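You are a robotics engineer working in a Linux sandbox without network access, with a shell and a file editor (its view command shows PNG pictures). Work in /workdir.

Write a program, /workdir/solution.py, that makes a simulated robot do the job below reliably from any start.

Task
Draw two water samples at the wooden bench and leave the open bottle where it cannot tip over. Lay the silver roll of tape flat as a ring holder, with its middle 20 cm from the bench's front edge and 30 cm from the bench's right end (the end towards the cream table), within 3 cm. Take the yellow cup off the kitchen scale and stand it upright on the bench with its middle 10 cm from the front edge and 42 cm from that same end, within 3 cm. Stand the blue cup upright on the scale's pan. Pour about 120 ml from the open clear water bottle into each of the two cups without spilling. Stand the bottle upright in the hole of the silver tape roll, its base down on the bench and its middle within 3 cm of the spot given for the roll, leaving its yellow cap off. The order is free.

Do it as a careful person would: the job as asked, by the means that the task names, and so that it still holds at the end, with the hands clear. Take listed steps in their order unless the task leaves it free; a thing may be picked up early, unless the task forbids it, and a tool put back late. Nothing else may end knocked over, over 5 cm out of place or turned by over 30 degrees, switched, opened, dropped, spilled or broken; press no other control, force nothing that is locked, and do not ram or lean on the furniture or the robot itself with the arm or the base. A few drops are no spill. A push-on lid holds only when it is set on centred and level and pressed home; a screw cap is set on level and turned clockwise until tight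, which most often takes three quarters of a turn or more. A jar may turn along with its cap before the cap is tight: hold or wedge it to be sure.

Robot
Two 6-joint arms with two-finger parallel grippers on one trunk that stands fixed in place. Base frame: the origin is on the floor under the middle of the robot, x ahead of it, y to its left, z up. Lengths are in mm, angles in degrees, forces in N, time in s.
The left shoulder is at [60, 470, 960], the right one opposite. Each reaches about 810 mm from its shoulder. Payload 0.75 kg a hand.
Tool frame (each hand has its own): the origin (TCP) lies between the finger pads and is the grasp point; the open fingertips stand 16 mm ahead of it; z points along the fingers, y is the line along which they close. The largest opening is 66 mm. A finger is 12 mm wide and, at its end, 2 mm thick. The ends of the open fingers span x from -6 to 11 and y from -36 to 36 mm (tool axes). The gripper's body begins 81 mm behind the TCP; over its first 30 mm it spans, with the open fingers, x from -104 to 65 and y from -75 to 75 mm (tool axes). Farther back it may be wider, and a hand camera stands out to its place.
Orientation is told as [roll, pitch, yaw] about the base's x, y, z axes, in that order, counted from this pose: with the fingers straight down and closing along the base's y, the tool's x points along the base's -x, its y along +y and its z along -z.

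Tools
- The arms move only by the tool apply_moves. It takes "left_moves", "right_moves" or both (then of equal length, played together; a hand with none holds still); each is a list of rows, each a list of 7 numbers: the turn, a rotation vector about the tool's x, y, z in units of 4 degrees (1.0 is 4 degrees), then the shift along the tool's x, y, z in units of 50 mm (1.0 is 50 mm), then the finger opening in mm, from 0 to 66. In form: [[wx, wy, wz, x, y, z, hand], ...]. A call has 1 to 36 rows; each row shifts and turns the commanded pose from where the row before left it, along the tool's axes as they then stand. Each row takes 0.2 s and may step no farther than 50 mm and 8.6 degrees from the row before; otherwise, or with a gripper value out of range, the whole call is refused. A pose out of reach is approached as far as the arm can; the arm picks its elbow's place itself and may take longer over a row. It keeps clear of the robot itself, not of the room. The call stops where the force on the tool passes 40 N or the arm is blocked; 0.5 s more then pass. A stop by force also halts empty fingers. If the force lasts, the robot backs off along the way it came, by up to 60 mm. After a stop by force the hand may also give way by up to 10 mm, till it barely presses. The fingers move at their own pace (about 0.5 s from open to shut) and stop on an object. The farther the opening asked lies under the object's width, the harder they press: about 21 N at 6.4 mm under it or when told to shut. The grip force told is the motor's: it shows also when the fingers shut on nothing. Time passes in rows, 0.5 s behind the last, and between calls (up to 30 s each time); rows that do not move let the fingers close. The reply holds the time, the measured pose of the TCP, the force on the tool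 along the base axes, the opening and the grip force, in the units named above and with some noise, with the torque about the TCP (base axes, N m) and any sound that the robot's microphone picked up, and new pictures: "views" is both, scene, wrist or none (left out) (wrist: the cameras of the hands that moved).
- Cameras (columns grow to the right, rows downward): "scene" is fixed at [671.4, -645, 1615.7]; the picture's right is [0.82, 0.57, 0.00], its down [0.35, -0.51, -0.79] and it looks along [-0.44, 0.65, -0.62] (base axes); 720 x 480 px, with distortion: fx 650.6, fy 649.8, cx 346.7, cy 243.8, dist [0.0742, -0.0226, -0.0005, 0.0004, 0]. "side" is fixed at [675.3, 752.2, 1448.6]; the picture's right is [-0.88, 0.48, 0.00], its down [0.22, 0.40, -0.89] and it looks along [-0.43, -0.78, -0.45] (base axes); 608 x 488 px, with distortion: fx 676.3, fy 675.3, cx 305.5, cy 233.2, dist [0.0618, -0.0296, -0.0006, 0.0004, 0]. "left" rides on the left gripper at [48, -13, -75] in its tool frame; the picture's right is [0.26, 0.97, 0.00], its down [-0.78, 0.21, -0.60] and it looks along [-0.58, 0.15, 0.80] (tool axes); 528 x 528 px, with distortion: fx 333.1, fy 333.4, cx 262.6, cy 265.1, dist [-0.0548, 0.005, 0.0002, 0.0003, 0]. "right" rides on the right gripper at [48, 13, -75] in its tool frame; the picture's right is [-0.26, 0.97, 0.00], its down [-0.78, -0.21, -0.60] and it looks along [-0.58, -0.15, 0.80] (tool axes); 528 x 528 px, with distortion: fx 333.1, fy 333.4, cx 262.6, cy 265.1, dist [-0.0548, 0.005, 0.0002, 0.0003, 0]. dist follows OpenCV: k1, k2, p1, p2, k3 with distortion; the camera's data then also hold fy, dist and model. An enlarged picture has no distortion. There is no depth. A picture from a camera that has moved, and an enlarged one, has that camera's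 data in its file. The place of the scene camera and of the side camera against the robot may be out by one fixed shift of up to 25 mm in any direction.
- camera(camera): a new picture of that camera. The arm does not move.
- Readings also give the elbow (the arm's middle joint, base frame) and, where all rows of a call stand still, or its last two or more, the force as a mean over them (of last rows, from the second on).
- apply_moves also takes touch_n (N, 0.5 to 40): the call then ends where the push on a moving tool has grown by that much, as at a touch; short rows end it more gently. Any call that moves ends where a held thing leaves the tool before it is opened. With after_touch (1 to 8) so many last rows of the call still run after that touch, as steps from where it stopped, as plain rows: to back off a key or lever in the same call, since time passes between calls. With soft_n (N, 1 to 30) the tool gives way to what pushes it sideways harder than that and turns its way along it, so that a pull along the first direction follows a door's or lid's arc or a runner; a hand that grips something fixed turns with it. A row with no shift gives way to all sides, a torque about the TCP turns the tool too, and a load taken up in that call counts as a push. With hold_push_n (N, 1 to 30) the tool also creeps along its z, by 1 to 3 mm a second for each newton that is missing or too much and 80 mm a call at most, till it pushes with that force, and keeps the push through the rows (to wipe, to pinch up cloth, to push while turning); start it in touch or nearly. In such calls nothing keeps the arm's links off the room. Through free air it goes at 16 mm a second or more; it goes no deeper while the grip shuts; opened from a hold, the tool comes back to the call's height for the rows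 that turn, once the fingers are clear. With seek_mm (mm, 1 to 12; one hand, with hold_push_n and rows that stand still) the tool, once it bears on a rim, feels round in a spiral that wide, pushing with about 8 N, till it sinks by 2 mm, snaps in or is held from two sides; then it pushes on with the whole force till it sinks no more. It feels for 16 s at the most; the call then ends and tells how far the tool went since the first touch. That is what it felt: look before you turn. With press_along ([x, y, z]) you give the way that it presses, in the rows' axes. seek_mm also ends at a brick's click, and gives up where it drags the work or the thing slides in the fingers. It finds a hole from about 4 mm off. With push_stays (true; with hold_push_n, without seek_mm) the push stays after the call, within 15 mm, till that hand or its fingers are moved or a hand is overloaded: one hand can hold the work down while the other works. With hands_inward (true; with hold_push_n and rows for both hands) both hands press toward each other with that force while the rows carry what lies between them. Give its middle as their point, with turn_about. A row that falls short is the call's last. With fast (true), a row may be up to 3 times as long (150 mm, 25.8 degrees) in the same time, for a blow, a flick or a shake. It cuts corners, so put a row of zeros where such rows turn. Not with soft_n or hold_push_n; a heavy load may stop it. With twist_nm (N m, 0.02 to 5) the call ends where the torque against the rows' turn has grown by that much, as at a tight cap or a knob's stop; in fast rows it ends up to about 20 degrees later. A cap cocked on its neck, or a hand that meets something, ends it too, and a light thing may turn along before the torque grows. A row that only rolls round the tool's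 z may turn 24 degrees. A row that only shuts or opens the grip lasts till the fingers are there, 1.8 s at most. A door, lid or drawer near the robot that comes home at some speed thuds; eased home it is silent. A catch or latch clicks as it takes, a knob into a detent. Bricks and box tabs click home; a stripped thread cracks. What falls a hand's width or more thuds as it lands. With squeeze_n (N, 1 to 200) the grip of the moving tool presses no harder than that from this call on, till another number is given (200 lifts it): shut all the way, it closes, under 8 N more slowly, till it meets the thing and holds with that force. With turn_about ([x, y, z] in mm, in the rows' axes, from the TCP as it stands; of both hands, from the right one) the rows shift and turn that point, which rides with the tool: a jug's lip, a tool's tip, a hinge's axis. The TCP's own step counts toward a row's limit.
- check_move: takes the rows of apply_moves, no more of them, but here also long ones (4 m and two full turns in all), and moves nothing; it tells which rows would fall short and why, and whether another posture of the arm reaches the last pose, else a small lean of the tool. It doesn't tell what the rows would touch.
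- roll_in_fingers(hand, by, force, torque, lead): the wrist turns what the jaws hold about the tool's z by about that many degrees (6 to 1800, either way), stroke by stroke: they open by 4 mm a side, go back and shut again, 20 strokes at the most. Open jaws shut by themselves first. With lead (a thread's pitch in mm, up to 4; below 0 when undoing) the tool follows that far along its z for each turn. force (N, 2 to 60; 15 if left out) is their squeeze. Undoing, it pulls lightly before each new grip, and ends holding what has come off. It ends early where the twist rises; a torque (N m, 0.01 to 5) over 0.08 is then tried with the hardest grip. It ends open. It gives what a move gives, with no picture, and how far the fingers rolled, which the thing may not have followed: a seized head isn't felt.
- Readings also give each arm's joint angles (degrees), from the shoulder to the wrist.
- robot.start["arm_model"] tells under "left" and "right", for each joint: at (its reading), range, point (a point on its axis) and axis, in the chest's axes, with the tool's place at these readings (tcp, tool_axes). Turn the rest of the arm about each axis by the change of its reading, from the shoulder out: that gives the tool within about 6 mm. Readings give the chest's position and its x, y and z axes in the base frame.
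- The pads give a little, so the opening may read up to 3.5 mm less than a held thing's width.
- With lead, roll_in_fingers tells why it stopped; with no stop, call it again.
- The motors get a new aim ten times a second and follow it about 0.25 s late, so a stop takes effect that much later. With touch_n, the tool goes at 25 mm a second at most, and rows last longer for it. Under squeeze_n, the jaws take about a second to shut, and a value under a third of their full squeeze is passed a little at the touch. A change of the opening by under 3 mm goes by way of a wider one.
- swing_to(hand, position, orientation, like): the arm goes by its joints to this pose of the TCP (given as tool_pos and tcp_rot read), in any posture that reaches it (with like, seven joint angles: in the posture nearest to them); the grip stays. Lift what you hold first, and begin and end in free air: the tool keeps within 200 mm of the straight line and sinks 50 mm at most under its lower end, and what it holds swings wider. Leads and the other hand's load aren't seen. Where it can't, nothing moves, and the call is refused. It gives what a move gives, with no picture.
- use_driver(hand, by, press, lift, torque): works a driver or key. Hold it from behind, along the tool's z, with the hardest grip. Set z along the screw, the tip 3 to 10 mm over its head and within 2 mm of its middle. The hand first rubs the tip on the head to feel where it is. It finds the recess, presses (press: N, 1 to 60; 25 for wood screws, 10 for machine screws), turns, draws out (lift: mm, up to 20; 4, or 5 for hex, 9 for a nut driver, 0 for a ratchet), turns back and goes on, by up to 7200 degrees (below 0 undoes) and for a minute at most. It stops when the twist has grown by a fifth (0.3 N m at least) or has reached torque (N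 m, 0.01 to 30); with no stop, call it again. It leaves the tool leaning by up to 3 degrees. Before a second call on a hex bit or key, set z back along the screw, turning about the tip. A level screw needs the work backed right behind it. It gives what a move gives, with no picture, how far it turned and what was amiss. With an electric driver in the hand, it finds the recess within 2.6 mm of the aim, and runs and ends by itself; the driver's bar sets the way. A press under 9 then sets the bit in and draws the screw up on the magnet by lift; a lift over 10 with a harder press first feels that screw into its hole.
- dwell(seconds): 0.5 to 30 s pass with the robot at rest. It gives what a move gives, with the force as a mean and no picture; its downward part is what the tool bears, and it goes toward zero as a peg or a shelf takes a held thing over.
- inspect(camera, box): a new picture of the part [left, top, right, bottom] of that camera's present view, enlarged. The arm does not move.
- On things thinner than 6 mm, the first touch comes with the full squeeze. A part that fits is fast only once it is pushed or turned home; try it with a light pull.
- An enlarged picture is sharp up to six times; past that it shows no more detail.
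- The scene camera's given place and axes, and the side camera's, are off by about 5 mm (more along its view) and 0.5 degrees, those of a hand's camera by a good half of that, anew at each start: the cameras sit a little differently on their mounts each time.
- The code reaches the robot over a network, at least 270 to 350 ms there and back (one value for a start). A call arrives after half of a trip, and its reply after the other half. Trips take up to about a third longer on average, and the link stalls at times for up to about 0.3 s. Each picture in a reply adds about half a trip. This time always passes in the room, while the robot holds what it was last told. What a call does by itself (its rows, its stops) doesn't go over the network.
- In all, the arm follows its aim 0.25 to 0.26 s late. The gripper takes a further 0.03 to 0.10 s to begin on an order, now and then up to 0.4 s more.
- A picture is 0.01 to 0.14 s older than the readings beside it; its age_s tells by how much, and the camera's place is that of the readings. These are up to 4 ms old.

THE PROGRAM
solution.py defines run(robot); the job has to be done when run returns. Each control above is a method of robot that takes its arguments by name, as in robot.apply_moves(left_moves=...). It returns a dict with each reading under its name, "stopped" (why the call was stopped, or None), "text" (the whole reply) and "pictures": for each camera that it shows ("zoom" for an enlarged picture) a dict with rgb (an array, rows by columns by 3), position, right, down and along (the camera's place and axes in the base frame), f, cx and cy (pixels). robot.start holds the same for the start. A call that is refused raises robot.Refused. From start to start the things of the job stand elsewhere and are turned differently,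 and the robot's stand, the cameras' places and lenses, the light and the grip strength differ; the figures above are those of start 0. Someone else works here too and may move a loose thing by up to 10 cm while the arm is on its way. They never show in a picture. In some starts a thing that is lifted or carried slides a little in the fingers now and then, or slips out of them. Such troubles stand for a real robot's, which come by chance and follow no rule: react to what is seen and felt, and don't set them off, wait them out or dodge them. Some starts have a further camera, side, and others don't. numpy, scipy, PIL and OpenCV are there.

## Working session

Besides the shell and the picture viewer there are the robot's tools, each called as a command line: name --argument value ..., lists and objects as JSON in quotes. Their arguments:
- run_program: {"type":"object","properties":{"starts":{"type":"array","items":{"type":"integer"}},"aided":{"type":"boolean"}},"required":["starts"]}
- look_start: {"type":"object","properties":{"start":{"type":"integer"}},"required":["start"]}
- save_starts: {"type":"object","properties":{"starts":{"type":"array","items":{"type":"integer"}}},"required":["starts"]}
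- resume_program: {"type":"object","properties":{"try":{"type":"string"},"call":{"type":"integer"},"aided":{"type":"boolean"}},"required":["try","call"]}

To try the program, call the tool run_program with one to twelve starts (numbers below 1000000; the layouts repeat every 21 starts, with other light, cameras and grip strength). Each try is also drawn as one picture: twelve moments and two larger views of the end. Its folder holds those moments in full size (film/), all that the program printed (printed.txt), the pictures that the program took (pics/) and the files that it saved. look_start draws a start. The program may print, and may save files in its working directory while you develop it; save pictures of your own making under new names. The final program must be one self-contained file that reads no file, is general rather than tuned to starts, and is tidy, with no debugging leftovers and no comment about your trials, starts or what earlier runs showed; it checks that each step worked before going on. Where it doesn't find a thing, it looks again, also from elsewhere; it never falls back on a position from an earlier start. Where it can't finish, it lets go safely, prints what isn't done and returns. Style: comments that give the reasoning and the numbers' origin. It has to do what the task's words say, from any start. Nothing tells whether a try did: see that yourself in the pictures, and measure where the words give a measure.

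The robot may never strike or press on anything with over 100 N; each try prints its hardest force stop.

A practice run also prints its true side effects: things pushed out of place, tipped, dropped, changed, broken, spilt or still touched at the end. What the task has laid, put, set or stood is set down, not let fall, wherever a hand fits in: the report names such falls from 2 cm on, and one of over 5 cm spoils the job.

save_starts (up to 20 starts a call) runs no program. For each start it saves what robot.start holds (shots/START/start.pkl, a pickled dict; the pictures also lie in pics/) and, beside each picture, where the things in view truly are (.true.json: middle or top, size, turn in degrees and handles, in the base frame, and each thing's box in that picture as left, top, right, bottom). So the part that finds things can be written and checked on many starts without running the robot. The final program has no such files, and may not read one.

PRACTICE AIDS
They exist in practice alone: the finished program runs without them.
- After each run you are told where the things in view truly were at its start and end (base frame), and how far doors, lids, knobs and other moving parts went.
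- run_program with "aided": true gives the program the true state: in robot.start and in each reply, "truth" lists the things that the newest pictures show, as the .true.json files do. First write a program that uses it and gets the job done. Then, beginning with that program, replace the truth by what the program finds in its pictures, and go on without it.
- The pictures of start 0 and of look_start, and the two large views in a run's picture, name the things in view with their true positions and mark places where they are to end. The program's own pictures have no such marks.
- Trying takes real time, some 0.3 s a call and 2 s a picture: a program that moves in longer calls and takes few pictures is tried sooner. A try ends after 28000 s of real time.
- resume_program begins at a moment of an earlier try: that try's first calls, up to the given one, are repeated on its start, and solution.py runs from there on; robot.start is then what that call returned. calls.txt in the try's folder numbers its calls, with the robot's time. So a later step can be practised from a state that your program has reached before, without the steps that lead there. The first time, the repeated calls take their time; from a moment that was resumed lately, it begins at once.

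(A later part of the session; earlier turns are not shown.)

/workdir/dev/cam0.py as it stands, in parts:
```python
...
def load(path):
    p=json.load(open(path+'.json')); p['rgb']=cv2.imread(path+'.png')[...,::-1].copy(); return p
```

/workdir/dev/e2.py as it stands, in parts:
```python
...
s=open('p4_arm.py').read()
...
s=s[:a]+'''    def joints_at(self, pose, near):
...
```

```bash
cd /workdir; sed -n 340,402p runs/035_start452/log.txt | cut -c1-220; cat dev/p3_world.py
```

```text
239   373s   move left [ 360.   62. 1034.]y-63d50 err[0.3 1.8 0.6] 0.3deg q[ 52   6  97   8  38 -12] F13
240   375s   move left [360.  62. 992.]y-63d50 err[-2.4  1.1 -1. ] 0.4deg q[ 52   8 102  11  30 -15] F6
241   377s   grip left 0 -> 5.1
241   377s   best_yaw -> -41.05
242   380s   move left [ 361.   60. 1011.]y-63d49 err[ 0.  -0.5 -0.2] 0.3deg q[ 52   7 100  10  33 -14] F10
245   380s   seat blue 14 11 14 3 1 12 18 18 13 of 22 
245   380s   check left [left] ta3/5,bo7/7,sc42/42  
245   380s   fit [left,scene,side] seen tape,yellow,blue,bottle,scale,bench  blue@[ 66.7 -26.1  71.1] foot[330.1  45.5 917.1] lean1.4
245   380s   check left [scene,side] bl33/33  
245   380s   route -> [[ 361.   60. 1030.]y-63d49,[ 451.   77. 1030.]y-54d49,[ 541.   94. 1030.]y-45d48,[ 541.   94. 1030.]y-45d48]
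246   386s STAGED DROP blue 14 24 [476.6  64.5 939.2] -82
247   388s   grip left 14 -> 13.5
248   390s   grip left 0 -> 0.0
248   390s MISHAP left the held thing left the tool (staged)
248   390s >> recover left
249   391s   move left [ 503.   86. 1052.]y-49d48 err[-3.3 -2.4 -2.8] 0.5deg q[40 20 74  6 44 -9] F9
252   391s   seat blue 9 8 14 12 7 8 15 14 8 of 17 UNSEATED
252   391s   check left [left] ta1/1,sc5/5  
252   391s   fit [left,scene,side] seen tape,yellow,bottle,scale,bench MISSED ['blue']  
252   391s   fit [left] seen blue blue=[484.   56.9 954.9] blue@[ 64.9 -25.9  81.8] foot[484.   56.9 954.9] lean2.0
252   391s >> put blue [scale,[18.00,0.00]]
252   391s   best_yaw -> -41.05
252   391s   route -> [[ 503.   85. 1057.]y-49d48,[ 520.   91. 1057.]y-48d49,[ 537.   98. 1057.]y-46d50,[ 537.   98. 1036.]y-46d50]
253   396s   move left [ 537.   98. 1036.]y-46d50 err[-6.8 -1.1 -3.3] 0.8deg q[38 25 68  4 46 -7] F7
256   396s   seat blue 13 11 7 8 6 12 18 16 13 of 23 
256   396s   check left [left] ta0/2,sc4/4,be2/2  
256   396s   fit [left,scene,side] seen tape,yellow,bottle,scale MISSED ['blue']  
256   396s   fit [left] seen blue blue=[524.5  62.9 938.4] blue@[ 62.  -26.7  88.4] foot[524.5  62.9 938.4] lean0.6
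256   396s   check left [scene,side] bl10/46 -> bl21/24  REALIGNED [-42.2 -27.9 -17.6]
257   402s   move left [ 532.  102. 1038.]y-46d52 err[-4.7 -0.8 -4.3] 0.7deg q[33 25 65  4 47 -6] F21
258   403s   move left [ 532.  102. 1038.]y-46d52 err[0.9 1.  1.3] 0.1deg q[33 25 66  4 47 -5] F7
258   403s >> lower blue [517.7  71.4 918. ]
259   405s   move left [ 532.  102. 1025.]y-46d52 err[ 0.  -1.   0.1] 0.5deg q[33 25 68  5 44 -6] F7
260   407s   move left [ 532.  102. 1020.]y-46d52 err[-0.9  0.1 -1.2] 0.2deg q[33 26 68  4 44 -6] F7
261   409s   move left [ 532.  102. 1020.]y-46d52 err[ 1.1 -0.8  1.3] 0.3deg q[33 26 69  5 44 -6] F7
261   409s >> release left
262   411s   grip left 36.0 -> 36.0
263   413s   move left [ 531.  102. 1052.]y-46d52 err[-4.4 -2.1 -1.4] 1.0deg q[34 25 62  4 50 -5] F8
264   416s   move left [ 501.  131. 1080.]y-46d52 err[-4.1 -1.2 -1.6] 0.8deg q[33 16 70  4 51 -6] F21
267   416s   check left [left] ta5/33,bl6/28,bo1/15,sc1/5,be1/1 -> ta8/37,bl9/26,bo1/14,sc2/5,be1/2 BAD 
267   416s   fit [left,scene,side] seen tape,yellow,bottle,scale  
267   416s   search blue 0.27 [479.5  48.2 918. ]
267   416s   fit [left,scene,side] seen blue blue=[478.2  48.9 918. ] 
267   416s >> put blue [scale,[18.00,0.00]]
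267   416s >> straddle blue [517.7  71.4 918. ]
267   416s   plan_pinch -> [15,1,50,-45.20]
267   416s >> release left
267   416s   choose_pinch -> [1,50,-45.20]
268   420s   move left [ 486.   94. 1091.]y-51d50 err[-5.5  0.6 -4.2] 1.0deg q[36 17 67  4 50 -5] F19
271   420s   check left [left] ta6/45,bl4/17,bo0/36,sc2/6,be1/1 -> ta6/36,bl2/14,bo1/33,sc2/5,be1/2 BAD 
271   420s   fit [left,scene,side] seen tape,yellow,bottle,scale,bench  
271   420s   search blue 0.30 [478.2  48.9 918. ]
271   420s   fit [left,scene,side] seen blue blue=[478.2  47.5 918. ] 
272   425s   move left [ 507.   68. 1052.]y-51d50 err[-0.7 -0.5 -1.2] 0.5deg q[37 25 64  3 48 -4] F19
275   425s   check left [left] ta3/25,bl7/25,bo0/14,sc3/5 -> ta4/24,bl5/26,bo1/15,sc1/5 BAD 
275   425s   fit [left,scene,side] seen tape,yellow,bottle,scale,bench  
275   425s   search blue 0.29 [478.2  50.  918. ]
275   425s   fit [left,scene,side] seen blue blue=[478.2  49.8 918. ] 
276   429s   grip left 36.0 -> 36.1
277   431s   move left [ 507.   70. 1052.]y-51d50 err[-1.1 -0.8 -0.2] 0.2deg q[37 25 64  4 48 -5] F21
278   433s   move left [ 507.   70. 1010.]y-51d50 err[-0.8  1.1 -0.1] 0.4deg q[37 25 72  6 39 -7] F6
279   435s   grip left 0 -> 0.0
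279   435s MISHAP left the fingers have missed the blue cup
# ---------------------------------------------------------------------------------------------
# What is where: one Kalman filter over the arms' errors, the cameras' errors and the things
# ---------------------------------------------------------------------------------------------
HANDS = ("left", "right")
JOINT_PLAY = 0.15       # degrees that constant joint offsets leave unexplained
STANDING = np.array([1, 1, 0, 0, 0, 0.0])   # a round thing on a level support has two freedoms
IN_FINGERS = np.array([3, 2, 3, 2, 2.5, 2])     # how a thing may shift as the fingers shut
SLIDING = np.array([2, 0.3, 2, 0.7, 2, 0.3])    # afterward it moves mostly in the pads' plane
ORIGIN = np.zeros(3), np.eye(3)
REACHES = (12, 8, 5, 3, 3)      # how many pixels off an outline is sought, round by round
FAR_REACHES = (30, 20) + REACHES
MATCHED = 3.0           # pixels by which an outline matched as a whole may still be off
SHARED = 0.35           # how much of a point's error all the points of its mark have in common
LIKELY = 0.2            # share of an outline that must match before a place is tried out

# Where to search, as (middle, half widths): what the arms reach at the bench's height, and
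# where the bench's corner can lie if the job's spots and the scale are to be within that.
REACHED = (450, -50), (260, 400)
CORNER_AREA = (270, -500), 160


def camera_pose(data):
    u, _, v = np.linalg.svd(np.array([data["right"], data["down"], data["along"]], float).T)
    return np.array(data["position"], float), u @ v


def read_pose(reply, hand):
    axes = Rotation.from_euler("xyz", reply[hand + "_tcp_rot"], degrees=True).as_matrix()
    return np.array(reply[hand + "_tool_pos"], float), axes @ FINGERS_DOWN


class World:
    """The filter's state is a set of named blocks of six numbers, each a small correction."""

    def __init__(self, start):
        self.state, self.cov, self.slot = np.zeros(0), np.zeros((0, 0)), {}
        self.linkage = {hand: Linkage(start, hand) for hand in HANDS}
        self.joints, self.read, self.opening = {}, {}, {}
        self.anchor = {}    # the pose that each block of a camera or a thing corrects
        self.holder = {}    # the hand that a thing is in; its anchor is then in that hand's axes
        self.load = {hand: 0.0 for hand in HANDS}
        self.balance = {}
        for camera, data in start["pictures"].items():
            if camera in HANDS:
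                self.anchor[camera] = compose(invert(read_pose(start, camera)), camera_pose(data))
                self.reset(camera, [2.5] * 3 + [0.25] * 3)
                self.reset((camera, "offsets"), [1.5, 2, 2, 3, 2.5, 3])
                self.reset((camera, "play"), [JOINT_PLAY] * 6)
                self.reset((camera, "give"), [0, 0.3, 0.3, 0.7, 0.7, 0.7])  # degrees per N m
                self.reset((camera, "base"), [1.5] * 3 + [0.15] * 3)
            else:
                self.anchor[camera] = camera_pose(data)
                self.reset(camera, [13] * 3 + [0.4] * 3)
        self.note(start)

    def reset(self, key, spread):
        """Start a block anew, at zero and with this uncertainty."""
        if key not in self.slot:
            self.slot[key] = np.arange(len(self.state), len(self.state) + 6)
            self.state, self.cov = np.pad(self.state, (0, 6)), np.pad(self.cov, (0, 6))
        self.state[self.slot[key]] = 0
        self.cov[self.slot[key]] = self.cov[:, self.slot[key]] = 0
        self.loosen(key, spread)

    def loosen(self, key, spread):
        self.cov[self.slot[key], self.slot[key]] += np.square(spread)

    def block(self, key):
        return self.state[self.slot[key]]

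    def note(self, reply):
        """Take over a reply's readings. The joints' play is forgotten as the arm moves on."""
        for hand in HANDS:
            joints = np.array(reply[hand + "_joint angles"])[Linkage.JOINTS]
            kept = math.exp(-norm(joints - self.joints.get(hand, joints)) / 40)
            play = self.slot[hand, "play"]
            self.state[play] *= kept
            self.cov[play] *= kept
            self.cov[:, play] *= kept
            self.loosen((hand, "play"), JOINT_PLAY * math.sqrt(1 - kept * kept))
            self.joints[hand], self.read[hand] = joints, read_pose(reply, hand)
            self.opening[hand] = reply[hand + "_opening"]

    # ----- poses -----------------------------------------------------------------------------

    def joint_errors(self, hand, joints):
        """True minus read angles: offsets, play, and the give under the held weight."""
        errors = self.block((hand, "offsets")) + self.block((hand, "play"))
        if self.load[hand]:
            torque = self.linkage[hand].torque(joints, self.load[hand], own_weight=False)
            errors += self.block((hand, "give")) * torque
        return errors

    def base_error(self, hand):
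        shoulder = self.linkage[hand].shoulder, np.eye(3)
        return compose(nudge(shoulder, self.block((hand, "base"))), invert(shoulder))

    def tool(self, hand):
        """Where the tool truly is."""
        forward, joints = self.linkage[hand].forward, self.joints[hand]
        true = forward(joints + self.joint_errors(hand, joints))[0]
        finer = compose(invert(forward(joints)[0]), self.read[hand])  # angles read only to 0.1
        return compose(self.base_error(hand), compose(true, finer))

    def joints_for(self, hand, pose, near):
        """The joint readings at which the tool truly has this pose; None if out of reach."""
        joints = self.linkage[hand].inverse(compose(invert(self.base_error(hand)), pose), near)
        return None if joints is None else joints - self.joint_errors(hand, joints)

    def balls(self, hand, pose=None, opening=None):
        """Middles and radii of balls that cover an arm, now or at another pose of its tool."""
        pose = pose or self.tool(hand)
        finger = FINGER_BALLS + [0, (self.opening[hand] if opening is None else opening) / 2, 0, 0]
        local = np.vstack([finger, finger * [1, -1, 1, 1], BODY_BALLS,
                           np.r_[self.anchor[hand][0] - 5 * UP, HAND_CAMERA_R]])
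        linkage = self.linkage[hand]
        joints = linkage.inverse(pose, 0)
        shoulder, _, elbow, wrist = linkage.forward(
            self.joints[hand] if joints is None else joints)[1][:4]
        links = np.vstack([np.linspace(elbow, shoulder, 4, False), np.linspace(wrist, elbow, 6)])
        return (np.vstack([pose[0] + local[:, :3] @ pose[1].T, links]),
                np.r_[local[:, 3], np.full(len(links), LINK_R)])

    def knows(self, name):
        return name in self.anchor

    def carrier(self, name):
        return name if name in HANDS else self.holder.get(name)

    def local(self, name):
        if name in self.holder:     # it pivots about the pads
            return compose(nudge(ORIGIN, self.block(name)), self.anchor[name])
        return nudge(self.anchor[name], self.block(name))

    def pose(self, name):
        """The pose of a camera or a thing; a thing's origin is the middle of its foot."""
        hand = self.carrier(name)
        return compose(self.tool(hand), self.local(name)) if hand else self.local(name)

    def put(self, name, pose, spread):
        self.holder.pop(name, None)
        self.anchor[name] = pose
        self.reset(name, spread)

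    def stand(self, name, place, spread):
        """Note a round thing as standing upright at a place, on the bench or on the scale."""
        self.put(name, (self.on_support(place), np.eye(3)), STANDING * spread)

    def take(self, name, hand):
        self.put(name, compose(invert(self.tool(hand)), self.pose(name)), IN_FINGERS)
        self.holder[name] = hand

    def on_support(self, places):
        """These places with the height of what lies under them."""
        places = np.array(places, float)
        height = np.full(places.shape[:-1], BENCH_Z)
        if self.knows("scale"):
            middle, axes = self.pose("scale")
            local = (places[..., :2] - middle[:2]) @ axes[:2, :2]
            height += SCALE_H * (abs(local) < SCALE_HALF).all(-1)
        return np.concatenate([places[..., :2], height[..., None]], -1)

    def spot(self, name, local):
        """A place given in the bench's or the scale's own axes."""
        return self.on_support(compose(self.pose(name), (np.r_[local, 0], np.eye(3)))[0])

    def sensitivity(self, pose_of, name):
        """How a pose shifts and turns with each number of the state (6 rows)."""
        hand = self.carrier(name)
        keys = [name] + [(hand, part) for part in ("offsets", "play", "give", "base") if hand]
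        before, rows = pose_of(name), np.zeros((6, len(self.state)))
        for i in np.concatenate([self.slot[key] for key in keys]):
            if self.cov[i, i] > 0:
                self.state[i] += 0.01
                after = pose_of(name)
                self.state[i] -= 0.01
                skew = after[1] @ before[1].T
                spin = np.degrees([skew[2, 1], skew[0, 2], skew[1, 0]])
                rows[:, i] = np.r_[after[0] - before[0], spin] / 0.01
        return rows

    # ----- pictures --------------------------------------------------------------------------

    def picture(self, camera, data):
        """A balanced picture; a camera's balance comes from its first good view of the wood."""
        if camera in HANDS:
            self.read[camera] = compose(camera_pose(data), invert(self.anchor[camera]))
        if camera not in self.balance:
            raw = Picture(camera, data, np.ones(3))
            x, y = np.meshgrid(np.arange(250, 800, 8), np.arange(-500, 500, 8))
            pixels = raw.project(self.pose(camera), np.stack([x, y, 0 * x + BENCH_Z], -1))
            rgb = raw.sample(pixels)[raw.contains(pixels)]
            rgb = rgb[(rgb[:, 0] > 80) & (abs(rgb[:, 0] / (rgb[:, 2] + 1) - 1.52) < 0.35)]
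            if len(rgb) < 300:
                return raw
            self.balance[camera] = WOOD / np.median(rgb, 0)
        return Picture(camera, data, self.balance[camera])

    def outline(self, name, pose, camera):
        eye = self.pose(camera)[0]
        if name in LOOSE:
            return round_outline(name, pose, eye, self.holder.get(name) == camera)
        return scale_outline(pose) if name == "scale" else bench_outline(pose, eye)

    def unhidden(self, name, eye, points, poses):
        """Which points of a thing have no other thing in front of them."""
        free = np.ones(points.shape[:-1], bool)
        for other, pose in poses.items():
            if other != name and other in SOLIDS:
                free &= ~behind(eye, points, pose, SOLIDS[other])
        return free

    def poses(self):
        return {name: self.pose(name) for name in LOOSE + ("scale", "bench") if self.knows(name)}

    def slopes(self, picture, name, points, normals, sensitivity):
        """How far points of a thing move along these normals: per mm, and with the state."""
        pose_of, name = (self.tool, picture.camera) if name == "fingers" else (self.pose, name)
        eye = self.pose(picture.camera)
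        moved = picture.project(eye, points + 0.1 * np.eye(3)[:, None])
        pull = ((moved - picture.project(eye, points)) * normals).sum(-1).T / 0.1
        own, camera = (np.c_[pull, np.radians(np.cross(points - of(key)[0], pull))]
                       @ sensitivity(of, key)
                       for of, key in ((pose_of, name), (self.pose, picture.camera)))
        return norm(pull), own - camera

    def match(self, picture, name, sensitivity):
        """Slide a thing's whole outline over a picture, if it may be too far off for tracing.

        Returns the shifts in pixels, how many points fit at each, and a shift's sensitivity.
        """
        eye, poses = self.pose(picture.camera), self.poses()
        middle = poses[name][0] + SOLIDS[name][-1][2] / 2 * poses[name][1][:, 2]
        if (middle - eye[0]) @ eye[1][:, 2] < 150:  # from close by, its shape changes as well
            return None
        rows = self.slopes(picture, name, np.array([middle] * 2), np.eye(2), sensitivity)[1]
        spans = np.minimum(3.5 * np.sqrt(np.diag(rows @ self.cov @ rows.T) + MATCHED ** 2), 100)
        if spans.max() < 1.5 * REACHES[0]:
            return None
        shifts = np.array(list(itertools.product(*(np.arange(-s, s, 3) for s in spans))))
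        fitting = np.zeros(len(shifts))
        for mark in self.outline(name, poses[name], picture.camera):
            if mark.colour:
                pixels, normals = mark.seen_from(picture, eye)
                shown = mark.valid & self.unhidden(name, eye[0], mark.points, poses)
                fitting += picture.agreement(mark, pixels + shifts[:, None], normals, 4) @ shown
        return shifts, fitting, rows

    def rough_in(self, pictures, names, sensitivity):
        """Bring outlines that are far off within reach of tracing.

        A single match may be false. So each takes the lead once and narrows the search for the
        others, and the lead with the most support wins.
        """
        matches = list(filter(None, (self.match(picture, name, sensitivity) for picture in pictures
                                     for name in names if name in LOOSE)))

        def led_by(first):
            support, step, cov = 0, np.zeros_like(self.state), self.cov
            for shifts, fitting, rows in matches[first:] + matches[:first]:
                weight = np.linalg.inv(rows @ cov @ rows.T + MATCHED ** 2 * np.eye(2))
                off = shifts - rows @ step
                score = fitting - (off @ weight * off).sum(1) / 2
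                if score.max() > 8:     # fewer points fit by chance
                    gain = cov @ rows.T @ weight
                    step, cov = step + gain @ off[score.argmax()], cov - gain @ rows @ cov
                    support += score.max()
            return support, step

        if matches:
            self.state = self.state + best_of(map(led_by, range(len(matches))))[1]

    def measure(self, picture, names, reach, sensitivity):
        """Trace the outlines in a picture: per name the offsets, their sensitivity and noise."""
        eye, poses = self.pose(picture.camera), self.poses()
        arms = [self.balls(hand) for hand in HANDS if hand != picture.camera]
        for name in names:
            if name == "fingers":
                if picture.camera not in HANDS or picture.camera in self.holder.values():
                    continue
                marks = finger_outline(self.tool(picture.camera), self.opening[picture.camera])
            else:
                marks = self.outline(name, poses[name], picture.camera)
            for mark in marks:
                pixels, normals = mark.seen_from(picture, eye)
                shown = picture.contains(pixels) & mark.valid
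                if name != "fingers" and shown.any():
                    shown &= self.unhidden(name, eye[0], mark.points, poses)
                    for middles, radii in arms:
                        shown &= ~behind_balls(eye[0], mark.points, middles, radii)
                if not shown.any():
                    continue
                points, pixels, normals = mark.points[shown], pixels[shown], normals[shown]
                # Near things are traced in steps of more than a pixel, to reach as far in mm.
                grain = np.clip(0.8 * picture.focal[0] / norm(points - eye[0]).mean(), 1, 5)
                offsets, found = picture.trace(mark, pixels, grain * normals, reach)
                covered = likeness("black", picture.sample((pixels - 2 * normals)[None]))[0] > 0.5
                pull, slope = self.slopes(picture, name, points, normals, sensitivity)
                # Neighbouring points err alike, so each counts for less than its own scatter.
                noise = 1.5 * np.hypot(0.4, mark.slack * pull) / grain
                # Blur and glare also widen or shift a mark as a whole.
                shared = SHARED * noise[:, None] * np.c_[np.ones(len(normals)), normals]
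                yield (name, offsets[found], slope[found] / grain, noise[found], shared[found],
                       (found | ~covered).sum())

    def solve(self, pictures, names, reaches):
        """The best state for these pictures, its covariance, and per name (fitting, expected).

        The filter itself is left as it was.
        """
        prior = self.state.copy()
        cov, sensitivity = self.cov, functools.cache(self.sensitivity)
        self.rough_in(pictures, names, sensitivity)
        tally = {name: np.zeros(2) for name in names}
        for reach in reaches:
            parts = [part for picture in pictures
                     for part in self.measure(picture, names, reach, sensitivity)]
            if not parts:
                break
            offsets, slope, noise = (np.concatenate([p[i] for p in parts]) for i in (1, 2, 3))
            wanted, left = offsets + slope @ (self.state - prior), offsets
            slope = np.c_[slope, block_diag(*(part[4] for part in parts))]
            before = block_diag(self.cov, np.eye(3 * len(parts)))
            for _ in range(3):      # reweighting: points far from the rest are other edges
                weight = 1 / (noise ** 2 * (1 + (left / np.maximum(noise, reach / 4)) ** 2))
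                info = slope.T @ (slope * weight[:, None])
                cov = before @ np.linalg.inv(np.eye(len(before)) + info @ before)
                step = cov @ slope.T @ (weight * wanted)
                left = wanted - slope @ step
            self.state, cov = prior + step[:len(prior)], cov[:len(prior), :len(prior)]
            tally = {name: np.zeros(2) for name in names}
            for name, offsets, _, noise, _, expected in parts:
                tally[name] += (abs(offsets) < 2 * noise).sum(), expected
        best, self.state = self.state, prior
        return best, (cov + cov.T) / 2, tally

    def fit(self, pictures, names=None, reaches=REACHES):
        """Update the filter from pictures. Returns the names seen and those missed in place."""
        names = list(names or self.poses())
        seen, missed = [], []
        while names:
            state, cov, tally = self.solve(pictures, names, reaches)
            share = {name: fitting / expected for name, (fitting, expected) in tally.items()
                     if expected >= 12}
            worst = min(share, key=share.get, default=None)
            if worst is None or share[worst] > 0.5:
                self.state, self.cov = state, cov
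                seen = [name for name in share if tally[name][0] >= 16]
                break
            names.remove(worst)     # it is not where it was, and must not drag the rest along
            missed.append(worst)
        return seen, missed

    def realign(self, hand, pictures, names, witnesses):
        """Correct an arm's calibration that has settled on wrong edges; False if all fits badly.

        The sign of it is that these things fit badly now, and that enough of them fit well once
        the arm is given room. A standing thing alone may just as well have been moved.
        """
        fitting, expected = sum(self.solve(pictures, names, REACHES)[2].values(), np.zeros(2))
        if expected < 25 or fitting > 0.65 * expected:
            return True
        before = self.cov.copy()
        self.loosen((hand, "offsets"), [1.5] * 6)
        for name in set(names) - set(self.holder):
            self.loosen(name, 4 * STANDING)
        state, cov, tally = self.solve(pictures, names, REACHES)
        good = [count for count, of in tally.values() if count >= max(16, 0.6 * of)]
        if len(good) >= witnesses and sum(good) > fitting + 0.2 * expected:
            self.state, self.cov = state, cov
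            return True
        self.cov = before
        return fitting > 0.35 * expected

    def let_slide(self, name, picture):
        """Seek a held thing anew in its own hand's picture, which the arm's errors don't affect.

        It may have slid along its axis, deeper between the pads, or pivoted about them. The fit
        starts from each of these; the further one is from the old seat, the better it must fit.
        The seat stays uncertain, for a fit to all cameras to follow. Returns whether it was found.
        """
        start, down = self.anchor[name], -self.local(name)[1][:, 2]
        moves = [np.r_[slide * down, 0, 0, 0] for slide in (0, -7, 7, 14, 21)]
        moves += [by * np.eye(6)[freedom] for freedom in (2, 4) for by in (-7, 7)]

        def seat(move):
            self.anchor[name] = compose(nudge(ORIGIN, move), start)
            state, _, tally = self.solve([picture], [name], (12, 6, 3, 3))
            rating = tally[name][0] - 2 * move.any() - norm(move) / 7
            return rating, self.anchor[name], state[self.slot[name]], tally[name]

        self.loosen(name, SLIDING)
        _, self.anchor[name], block, (fitting, expected) = best_of(map(seat, moves))
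        found = fitting >= max(16, expected / 2)
        if found:
            self.state[self.slot[name]] = block
        return found

    def rate(self, name, pictures, places, axes, step):
        """For places a step apart, the share of a thing's outline that the pictures show."""
        poses, scores = self.poses(), []
        for picture in pictures:
            eye = self.pose(picture.camera)
            total, count = np.zeros(len(places)), 0
            for mark in self.outline(name, (places, axes), picture.camera):
                if mark.colour:
                    distance = norm(mark.points - eye[0]).mean()
                    reach = np.clip(0.7 * step * picture.focal[0] / distance, 2.5, 12)
                    fit = picture.agreement(mark, *mark.seen_from(picture, eye), reach)
                    shown = mark.valid & self.unhidden(name, eye[0], mark.points, poses)
                    total, count = total + (fit * shown).sum(-1), count + mark.valid.sum(-1)
            scores.append(total / np.maximum(count, 30))    # a few points prove little
        return (np.max(scores, 0) + np.mean(scores, 0)) / 2

    def search(self, name, pictures, middle, span, step, yaws=(0,), height=None):
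        """The rating and the pose of the best place within span of a middle."""
        def best_near(middle, span, step, yaw, count):
            x, y = (m + np.arange(-s, s + 0.1, step) for m, s in zip(middle, span * np.ones(2)))
            places = self.on_support(list(itertools.product(x, y)))
            if height is not None:
                places[:, 2] = height
            scores = self.rate(name, pictures, places, about_z(yaw), step)
            for _ in range(count):
                best = scores.argmax()
                yield scores[best], places[best], yaw
                scores[norm(places - places[best]) < 3 * step] = -1

        # The grid is coarse enough to underrate the true place, so the best few are refined.
        peaks = [peak for yaw in yaws for peak in best_near(middle, span, step, yaw, 5)]
        peaks = sorted(peaks, key=lambda peak: -peak[0])[:5]
        score, place, yaw = best_of([next(best_near(place, step, step / 2, yaw, 1))
                                     for _, place, yaw in peaks])
        return score, (place, about_z(yaw))

    def find(self, name, pictures, span=None):
        """Seek a thing within span of its last place, or wherever the arms could work on it."""
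        if name == "bench":
            score, pose = self.search(name, pictures, *CORNER_AREA, 8, range(-12, 13, 4))
            spread = [20, 20, 0, 0, 0, 3]
        elif name == "scale":       # the task says that the yellow cup starts on it
            middle = self.pose("scale" if span else "yellow")[0]
            score, pose = self.search(name, pictures, middle, span or 80, 6, range(-90, 91, 6),
                                      BENCH_Z)
            spread = [20, 20, 0, 0, 0, 4]
        elif span:
            score, pose = self.search(name, pictures, self.pose(name)[0], span, 5)
            spread = STANDING * 10
        else:
            height = BENCH_Z + SCALE_H if name == "yellow" and not self.knows("scale") else None
            score, pose = self.search(name, pictures, *REACHED, 6, height=height)
            spread = STANDING * 40
        if score > LIKELY:
            self.put(name, pose, spread)
        return score > LIKELY

    def locate(self, name, pictures, span=None):
        """Find a thing and fit its outline; if either fails, all is left as it was."""
        before = copy.deepcopy((self.state, self.cov, self.slot, self.anchor, self.holder))
        if self.find(name, pictures, span) and name in self.fit(pictures, [name])[0]:
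            return True
        self.state, self.cov, self.slot, self.anchor, self.holder = before
        return False
```

```bash
cd /workdir; grep -H REALIGNED runs/0[23]*/log.txt | cut -c1-220; echo; grep -c BAD runs/0[23]*/log.txt | grep -v ':0'
```

```text
runs/024_start405/log.txt: 66   167s   check right [scene] bo22/52 -> bo41/55  REALIGNED [  0.5  -4.  -18.9]
runs/035_start443/log.txt:156   256s   check left [scene,side] ye4/67 -> ye65/67  REALIGNED [ 17.6 -21.3 -52.4]
runs/035_start443/log.txt:160   261s   check left [scene,side] ye19/69 -> ye68/70  REALIGNED [ -2.7   3.6 -12.2]
runs/035_start443/log.txt:194   315s   check left [left] ta6/20,ye7/21,bo7/14,sc3/5,be3/6 -> ta30/33,ye5/18,bo26/31,sc2/3,be7/7  REALIGNED [-19.9  20.3  51.6]
runs/035_start444/log.txt: 87   158s   check right [left,scene,side] bo19/53 -> bo48/54  REALIGNED [ -4.8 -48.8 -15.8]
runs/035_start444/log.txt:155   264s   check left [scene,side] ye9/71 -> ye73/73  REALIGNED [  1.1 -12.6 -54.8]
runs/035_start444/log.txt:165   279s   check left [left] ta11/58,ye10/26,bo14/51,sc1/4,be7/18 -> ta42/60,ye20/20,bo58/64,sc3/3,be27/28  REALIGNED [-4.3 14.1 51.5]
runs/035_start444/log.txt:210   352s   check right [right] bl5/26,bo4/24,sc5/7 -> bl25/25,bo16/16,sc6/6  REALIGNED [-4.7 28.4  9.2]
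runs/035_start447/log.txt:191   312s   check left [scene,side] ye9/69 -> ye59/61  REALIGNED [ 19.  -11.7 -19. ]
runs/035_start447/log.txt:232   375s   check left [left] ta16/31,ye11/22,bo16/48,sc0/4 -> ta26/39,ye24/24,bo41/46,sc4/4,be8/8  REALIGNED [-13.3  11.6  12.1]
runs/035_start451/log.txt:200   320s   check left [scene,side] ye16/69 -> ye83/83  REALIGNED [ -4.2   2.2 -52.5]
runs/035_start451/log.txt:210   333s   check left [left] ta7/35,ye8/27,bo9/46,sc0/6,be2/5 -> ta30/38,ye18/19,bo43/48,sc5/5,be5/6  REALIGNED [ 1.   6.3 51.1]
runs/035_start452/log.txt:256   396s   check left [scene,side] bl10/46 -> bl21/24  REALIGNED [-42.2 -27.9 -17.6]
runs/035_start455/log.txt:153   262s   check left [scene,side] ye13/58 -> ye51/51  REALIGNED [-17.4   6.5 -52.2]
runs/035_start455/log.txt:157   266s   check left [scene,side] ye16/49 -> ye53/53  REALIGNED [  0.    2.3 -16.3]
runs/035_start455/log.txt:167   280s   check left [left] ta8/40,ye4/15,bo11/64,sc0/4,be4/8 -> ta47/54,ye2/8,bo48/55,be8/8  REALIGNED [12.2 -0.  65.2]

runs/035_start443/log.txt:2
runs/035_start444/log.txt:2
runs/035_start447/log.txt:3
runs/035_start452/log.txt:67
```

```bash
cd /workdir; cat > dev/e12.py <<'E'
import glob,re,pickle,sys
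import numpy as np
def load_log(path):
    out=[]
    with open(path,'rb') as f:
        while True:
            try: out.append(pickle.load(f))
            except EOFError: return out
rows=[]
for d in sorted(glob.glob('runs/0[23]*')):
    try: L=load_log(d+'/calls.pkl')
    except Exception as e: continue
    for h in ('left','right'):
        seq=[]
        for n,(name,kw,r) in enumerate(L):
            if name=='apply_moves' and h+'_moves' in kw and isinstance(r,dict):
                if kw[h+'_moves'][-1][6]==0: seq.append((n,r[h+'_opening'],r[h+'_finger_force'],r['stopped']))
                elif seq:
                    rows.append((d,h,seq)); seq=[]
for d,h,seq in rows:
    o=[s[1] for s in seq]
    if o[0]<12 and (min(o)<3.0) and '035_start452' not in d: print(d[5:],h,seq[0][0],o,[s[3] for s in seq if s[3]])
o=np.array([min(s[1] for s in seq) for d,h,seq in rows if seq[0][1]<12 and '035' not in d]); print(len(o),np.percentile(o,[0,1,5,25,50,75,100]))
E
python3 dev/e12.py
```

```text
028_start451 left 234 [2.7, 2.7, 2.1, 2.1, 2.1, 2.1, 2.1] []
028_start453 left 229 [2.7, 2.3, 2.3, 2.3, 2.3, 2.3, 2.3] []
028_start454 left 198 [2.9, 2.9, 2.9, 2.9, 2.9, 2.9, 2.9] []
028_start455 left 187 [3.3, 3.3, 3.3, 2.8, 2.8, 2.8, 2.8, 2.8] []
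032_start449 left 55 [2.0, 2.0, 2.0, 2.0, 2.0, 2.0, 2.0, 2.0, 2.2] []
033_start512 left 173 [2.5, 2.5, 2.5, 2.5, 2.5, 2.5, 2.5] []
033_start514 left 175 [2.6, 2.6, 2.4, 2.4, 2.4, 2.4, 2.4] []
033_start516 left 172 [2.5, 2.5, 2.5, 2.5, 2.5, 2.5, 2.5] []
033_start517 left 174 [2.7, 2.7, 2.4, 2.4, 2.4, 2.4, 2.4] []
033_start519 left 170 [2.5, 2.5, 2.5, 2.5, 2.5, 2.5, 2.5] []
034_start529 left 154 [3.1, 3.3, 2.6, 2.6, 2.6, 2.6, 2.6] []
034_start542 left 168 [3.5, 3.5, 2.6, 2.6, 2.6, 2.6, 2.6] []
035_start443 left 152 [0.1, 0.1, 0.1, 0.1, 0.1, 0.1, 0.1, 0.1] []
035_start443 left 188 [0.0] []
035_start443 left 243 [1.5, 1.5] []
035_start444 left 151 [0.2, 0.2, 0.2] []
035_start444 left 184 [2.7, 2.6] []
035_start447 left 183 [0.1, 0.1, 0.1, 0.1, 0.1, 0.1, 0.1, 0.1] []
035_start447 left 250 [2.4, 2.2] []
035_start451 left 196 [0.3, 0.3, 0.3] []
035_start451 left 229 [1.6, 1.6] []
035_start455 left 149 [0.2, 0.2, 0.2, 0.2] []
035_start455 left 214 [2.1, 2.1] []
79 [2.    2.078 2.4   3.25  4.3   5.15  8.   ]
```

```bash
cd /workdir; cat runs/035_start444/printed.txt; awk '$1>=60 && $1<=150' runs/035_start444/log.txt | cut -c1-200
```

```text
The yellow cup holds 436 ml.
Going back a step: the bottle has slipped.
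Going back a step: the held thing left the tool (staged).
Going back a step: the yellow cup has slipped.
Going back a step: the blue cup has slipped.
The blue cup holds 223 ml.
The job is done.
 60   121s   move right [ 472.  -85. 1002.]y35d4 err[ 0.  -0.3 -1.1] 0.2deg q[ 48  19 116  18 -43 -11] F15
 61   124s   move right [ 493.  -71. 1002.]y35d4 err[ 0.9  0.7 -0.4] 0.6deg q[ 48  23 110  18 -41 -12] F14
 62   126s   grip right 0 -> 58.5
 62   126s   plan_pour -> 30.16
 63   130s   move left [ 376.  108. 1105.]y-50d85 err[ 0.6  1.6 -3.3] 1.0deg q[ 49  25  46  -2 105  -4] F24
 66   130s   check left [left] ye42/48,bl8/8,sc41/43,be7/7  
 66   130s   fit [left,scene,side] seen tape,blue,bottle,scale,bench  bottle@[101.3  -0.5   5.2] foot[493.4 -72.4 900.2] lean0.5
 66   130s   search yellow 0.57 [449.2  67.8 918. ]
 66   130s   fit [left,scene,side] seen yellow yellow=[448.8  68.1 918. ] 
 67   130s   fit [left] seen scale scale=[451.   67.9 900. ] 
 67   130s   weigh -> 45
 68   135s   move right [ 493.  -71. 1018.]y35d4 err[ 1.4 -1.3  1.2] 0.5deg q[ 47  21 108  19 -38 -13] F15
 71   135s   seat bottle 45 51 44 34 28 41 41 46 37 of 61 
 71   135s   check right [right]   
 71   135s   fit [right,scene,side] seen tape,yellow,blue,bottle,scale,bench  bottle@[95.2 -0.4 12.1] foot[494.5 -72.  914.9] lean0.6
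 71   135s   check right [scene,side] bo59/69  
 71   135s   route -> [[ 491.  -74. 1035.]y34d5,[ 503.  -57. 1035.]y32d4,[ 516.  -41. 1035.]y30d4,[ 516.  -41. 1035.]y30d4]
 72   139s STAGED DROP bottle 5 10 [518.6 -42.9 940.3] 18
 73   141s   grip right 66 -> 66.0
 74   143s   grip right 0 -> 56.1
 75   145s   move right [ 516.  -41. 1035.]y30d4 err[-4.2 -1.7  0.6] 0.4deg q[ 50  25  96  35 -34 -28] F17
 79   145s   seat bottle 12 12 11 16 15 14 10 12 13 of 61 UNSEATED
 79   145s   check left [left] ye46/48,bl8/8,sc38/40  
 79   145s   check right [right]   
 79   145s   fit [left,right,scene,side] seen tape,yellow,blue,scale,bench MISSED ['bottle']  
 79   145s   fit [right] seen  MISSED ['bottle'] bottle=[521.8 -40.5 943.3] 
 79   145s   fit [left,right,scene,side] seen  MISSED ['bottle'] bottle=[521.8 -40.5 943.3] 
 79   145s   search bottle 0.25 [506.8 -35.5 900. ]
 79   145s   fit [left,right,scene,side] seen  MISSED ['bottle'] bottle=[506.8 -35.5 900. ] 
 80   150s   move right [ 516.  -42. 1035.]y30d4 err[-4.5 -0.6  1.3] 0.6deg q[ 50  25  96  35 -34 -28] F4
 81   152s   move right [ 516.  -42. 1035.]y30d4 err[-4.5 -0.6  0.9] 0.8deg q[ 50  25  96  35 -35 -28] F7
 82   154s   move right [ 516.  -42. 1035.]y30d4 err[-4.2  0.1  0.3] 1.0deg q[ 50  25  96  35 -35 -28] F13
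 83   158s   move right [ 516.  -42. 1035.]y30d4 err[6.4 8.  0.5] 1.8deg q[ 50  26  97  36 -34 -88] F3
 87   158s   seat bottle 33 32 30 22 24 26 26 21 32 of 62 
 87   158s   check left [left] ye48/48,bl8/8,sc40/42  
 87   158s   check right [right] ye0/8,sc2/4  
 87   158s   fit [left,right,scene,side] seen yellow,blue,scale,bench MISSED ['bottle']  
 87   158s   fit [right] seen bottle bottle=[ 548.5 -124.8  978. ] bottle@[98.4 -0.9 -6.9] foot[ 548.5 -124.8  978. ] lean62.8
 87   158s   check right [left,scene,side] bo19/53 -> bo48/54  REALIGNED [ -4.8 -48.8 -15.8]
 88   164s   move right [ 504.  -45. 1038.]y30d4 err[-1.3  4.3 -0.5] 0.6deg q[ 54  28  90  36 -34 -90] F18
 89   166s   move right [ 504.  -45. 1038.]y30d4 err[-1.1 -2.2 -0.5] 1.4deg q[ 53  28  90  36 -34 -89] F13
 90   168s   move right [ 504.  -45. 1038.]y30d4 err[-1.1  0.   0.7] 0.5deg q[ 53  28  90  35 -34 -89] F12
 91   172s   roll -13.48 q [  53.4   28.1   89.8   35.2  -34.2 -102.9] [ 504.2  -43.9 1038.6]
 93   172s   fit [left,right] seen yellow MISSED ['bottle']  
 97   172s   seat bottle 31 29 26 22 24 33 28 21 26 of 62 
 97   172s   check left [left] ye48/48,bl11/11,sc43/45  
 97   172s   check right [right] ye1/14,sc2/3  
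 97   172s   fit [left,right,scene,side] seen yellow,blue,bottle,scale,bench  bottle@[97.7  0.9 -4. ] foot[ 547.2 -130.3 1011. ] lean73.0
 97   172s   check right [left,scene,side] bo73/102  
 98   172s   fit [left] seen scale scale=[451.1  68.3 900. ] 
 98   172s   weigh -> 45
 99   179s   roll -3.0 q [  53.3   28.2   89.6   35.5  -34.1 -105.9] [ 507.   -46.5 1041.2]
101   179s   fit [left,right] seen yellow MISSED ['bottle']  
105   179s   seat bottle 29 26 29 25 19 34 30 22 25 of 62 
105   179s   check left [left] ye34/48,bl8/8,sc38/40  
105   179s   check right [right] ye1/13,sc1/2  
105   179s   fit [left,right,scene,side] seen yellow,blue,bottle,scale,bench  bottle@[100.6  -1.7 -15.4] foot[ 539.6 -138.9 1017.6] lean76.2
105   179s   check right [left,scene,side] bo62/99 -> bo69/99  
106   179s   fit [left] seen scale scale=[451.2  68.2 900. ] 
106   179s   weigh -> 74
107   187s   roll -3.0 q [  53.4   28.3   89.6   35.4  -34.3 -109.2] [ 506.2  -45.1 1041.5]
109   187s   fit [left,right] seen bottle,yellow  bottle@[100.8  -1.7 -15.7] foot[ 540.3 -140.4 1023.9] lean79.3
110   187s   fit [left] seen scale scale=[451.2  68.2 900. ] 
110   187s   weigh -> 115
111   191s   roll -1.1 q [  53.4   28.4   89.6   35.2  -34.3 -109.9] [ 506.3  -44.9 1042.8]
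113   191s   fit [left,right] seen bottle,yellow  bottle@[100.8  -1.7 -15.8] foot[ 540.6 -140.4 1025.8] lean80.0
114   191s   fit [left] seen scale scale=[451.2  68.2 900. ] 
114   191s   weigh -> 143
115   195s   roll -0.26 q [  53.4   28.4   89.5   34.9  -34.3 -110.1] [ 506.3  -44.7 1043.6]
117   195s   fit [left,right] seen bottle,yellow  bottle@[100.8  -1.7 -15.9] foot[ 540.8 -140.1 1027.3] lean80.3
118   195s   fit [left] seen scale scale=[451.2  68.2 900. ] 
118   195s   weigh -> 159
119   201s   roll 18.35 q [ 53.3  28.4  89.5  34.9 -34.2 -92.2] [ 506.1  -44.3 1042.2]
120   206s   move right [ 502.  -42. 1036.]y30d4 err[-1.1 -6.2  1.9] 2.8deg q[ 53  28  90  36 -34 -33] F3
121   206s   fit [left] seen scale scale=[451.2  68.2 900. ] 
121   206s   weigh -> 481
121   206s >> holster
121   206s   best_yaw -> 34.73
122   210s   move left [ 284.  -47. 1067.]y-40d40 err[-2.   1.6 -0.6] 0.6deg q[ 76  15  82 -40  47  51] F5
122   210s   route -> [[ 507.  -46. 1066.]y30d4,[ 479. -122. 1066.]y32d-1,[ 452. -197. 1066.]y35d-6,[ 452. -197. 1066.]y35d-6]
123   216s   move right [ 452. -197. 1066.]y35d-6 err[-1.9  2.2 -0.2] 0.9deg q[ 38   7 124  -1 -52   0] F15
127   216s   seat bottle 4 4 5 5 2 1 15 7 10 of 55 UNSEATED
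127   216s   check left [left] ta45/57,ye0/3,bl0/2,sc2/7,be16/16  
127   216s   check right [right]   
127   216s   fit [left,right,scene,side] seen tape,yellow,blue,scale,bench MISSED ['bottle']  
127   216s   fit [right] seen  MISSED ['bottle'] bottle=[ 450.  -193.2  965.3] 
127   216s   fit [left,right,scene,side] seen  MISSED ['bottle'] bottle=[ 450.  -193.2  965.3] 
127   216s   search bottle 0.19 [ 472.5 -155.7  900. ]
127   216s MISHAP right the bottle has slipped
127   216s >> recover right
127   216s >> release right
128   222s   grip right 66.0 -> 65.8
129   224s   move right [ 420. -218. 1076.]y35d-8 err[0.5 2.  0.5] 0.5deg q[ 39   0 132  -1 -54   0] F14
130   227s   move right [ 371. -252. 1101.]y35d-8 err[-0.4  0.7 -0. ] 0.2deg q[ 39 -16 141   0 -46   0] F13
133   227s   check right [right] bo0/16  
133   227s   fit [right,scene,side] seen yellow,blue,scale,bench MISSED ['tape']  
133   227s   search tape 0.17 [ 448.3 -207.5  900. ]
133   227s   search bottle 0.40 [ 505.  -123.2  900. ]
133   227s   fit [right,scene,side] seen bottle bottle=[ 505.6 -124.   900. ] 
133   227s >> put yellow [bench,[100.00,420.00]]
133   227s >> straddle yellow [348.7 -78.6 900. ]
133   227s   plan_pinch -> [15,1,58,-45.97]
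133   227s >> release left
133   227s   choose_pinch -> [1,58,-45.97]
134   235s   move left [ 460.  111. 1095.]y-53d58 err[-3.4 -2.2 -3.9] 0.8deg q[ 40  16  68   7  65 -10] F21
137   235s   check left [left] ta13/31,ye18/19,bo19/19,sc7/7  
137   235s   fit [left,scene,side] seen tape,blue,bottle,scale,bench  
137   235s   search yellow 0.53 [448.2  68.8 918. ]
137   235s   fit [left,scene,side] seen yellow yellow=[448.7  69.7 918. ] 
138   239s   move left [ 477.   90. 1052.]y-53d58 err[-1.6 -0.8 -1.1] 0.6deg q[ 40  21  69   7  59 -10] F7
141   239s   check left [left] ta4/11,ye27/27,bo9/13,sc5/5  
141   239s   fit [left,scene,side] seen blue,bottle,scale,bench  
141   239s   search yellow 0.51 [448.9  69.7 918. ]
141   239s   fit [left,scene,side] seen yellow yellow=[448.6  69.7 918. ] 
142   244s   grip left 36.0 -> 35.8
143   246s   move left [ 477.   90. 1010.]y-53d58 err[-0.2  0.4 -0.3] 0.3deg q[ 40  21  76   9  52 -12] F5
144   248s   grip left 0 -> 4.9
144   248s   best_yaw -> -62.21
145   251s   move left [ 478.   91. 1026.]y-54d58 err[-4.8  1.5 -9.6] 1.2deg q[ 40  20  74   8  55 -11] F10
148   251s   seat yellow 27 27 25 13 7 25 26 29 22 of 28 
148   251s   check left [left] sc5/5  
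148   251s   fit [left,scene,side] seen yellow,blue,bottle,scale,bench  yellow@[ 50.  -30.4  79.7] foot[453.7  65.7 945.3] lean3.6
148   251s   check left [scene,side] ye70/71  
148   251s   route -> [[ 479.   92. 1037.]y-52d57,[ 429.   14. 1037.]y-58d58,[ 379.  -65. 1037.]y-64d59,[ 379.  -65. 1009.]y-64d59]
149   258s STAGED DROP yellow 20 25 [351.4 -79.5 928.6] 64
150   260s   grip left 14 -> 13.9
```

```bash
cd /workdir; cat dev/mont.py; ls runs/035_start444/ov | tr '\n' ' ' | cut -c1-1500
```

```text
import sys
from PIL import Image, ImageDraw
def mont(files,out,cols=3,w=528):
    ims=[]
    for f in files:
        im=Image.open(f).convert('RGB'); im=im.resize((w,int(w*im.height/im.width)),Image.LANCZOS)
        ImageDraw.Draw(im).text((4,4),'/'.join(f.split('/')[-3:]),fill=(255,0,0)); ims.append(im)
    h=max(i.height for i in ims); rows=(len(ims)+cols-1)//cols
    W=Image.new('RGB',(cols*w,rows*h))
    for i,im in enumerate(ims): W.paste(im,((i%cols)*w,(i//cols)*h))
    W.save(out)
if __name__=='__main__':
    mont(sys.argv[3:],'/workdir/dev/m.png',int(sys.argv[1]),int(sys.argv[2]))
000_left.jpg 000_right.jpg 001_scene.jpg 002_side.jpg 004_right.jpg 006_left.jpg 008_left.jpg 010_right.jpg 013_right.jpg 016_scene.jpg 017_side.jpg 018_right.jpg 020_scene.jpg 021_side.jpg 022_right.jpg 027_scene.jpg 028_side.jpg 029_right.jpg 031_scene.jpg 032_side.jpg 033_right.jpg 040_scene.jpg 041_side.jpg 042_right.jpg 048_scene.jpg 049_side.jpg 050_right.jpg 052_scene.jpg 053_side.jpg 054_right.jpg 056_scene.jpg 057_side.jpg 058_right.jpg 064_scene.jpg 065_side.jpg 066_left.jpg 067_left.jpg 069_scene.jpg 070_side.jpg 071_right.jpg 076_scene.jpg 077_side.jpg 078_left.jpg 079_right.jpg 084_scene.jpg 085_side.jpg 086_left.jpg 087_right.jpg 092_left.jpg 093_right.jpg 094_scene.jpg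 095_side.jpg 096_left.jpg 097_right.jpg 098_left.jpg 100_left.jpg 101_right.jpg 102_scene.jpg 103_side.jpg 104_left.jpg 105_right.jpg 106_left.jpg 108_left.jpg 109_right.jpg 110_left.jpg 112_left.jpg 113_right.jpg 114_left.jpg 116_left.jpg 117_right.jpg 118_left.jpg 121_left.jpg 124_scene.jpg 125_side.jpg 126_left.jpg 127_right.jpg 131_scene.jpg 132_side.jpg 133_right.jpg 135_scene.jpg 136_side.jpg 137_left.jpg 139_scene.jpg 140_side.jpg 141_left.jpg 146_scene.jpg 147_side.jpg 148_left.jpg 153_scene.jpg 154_side.jpg 155_left.jpg 157_scene.jpg 158_side.jpg 159_left.jpg 163_scene.jpg 164_side.jpg 165_left.jpg 167_scene.jpg 168_side.jpg 169_left.jpg 171_scene.jpg 172_side.jpg 173_left.jpg 179_scene.jpg 180_side.jpg 181_left.jpg 186_scene.jpg 187_side.jpg 188_left.jpg 192_scene.jpg 193_side.jpg 194_l
```

```bash
cd /workdir/runs/035_start444/ov; python3 /workdir/dev/mont.py 4 400 076_scene.jpg 077_side.jpg 078_left.jpg 079_right.jpg 084_scene.jpg 085_side.jpg 086_left.jpg 087_right.jpg 124_scene.jpg 125_side.jpg 126_left.jpg 127_right.jpg
```

```text
(no output)
```

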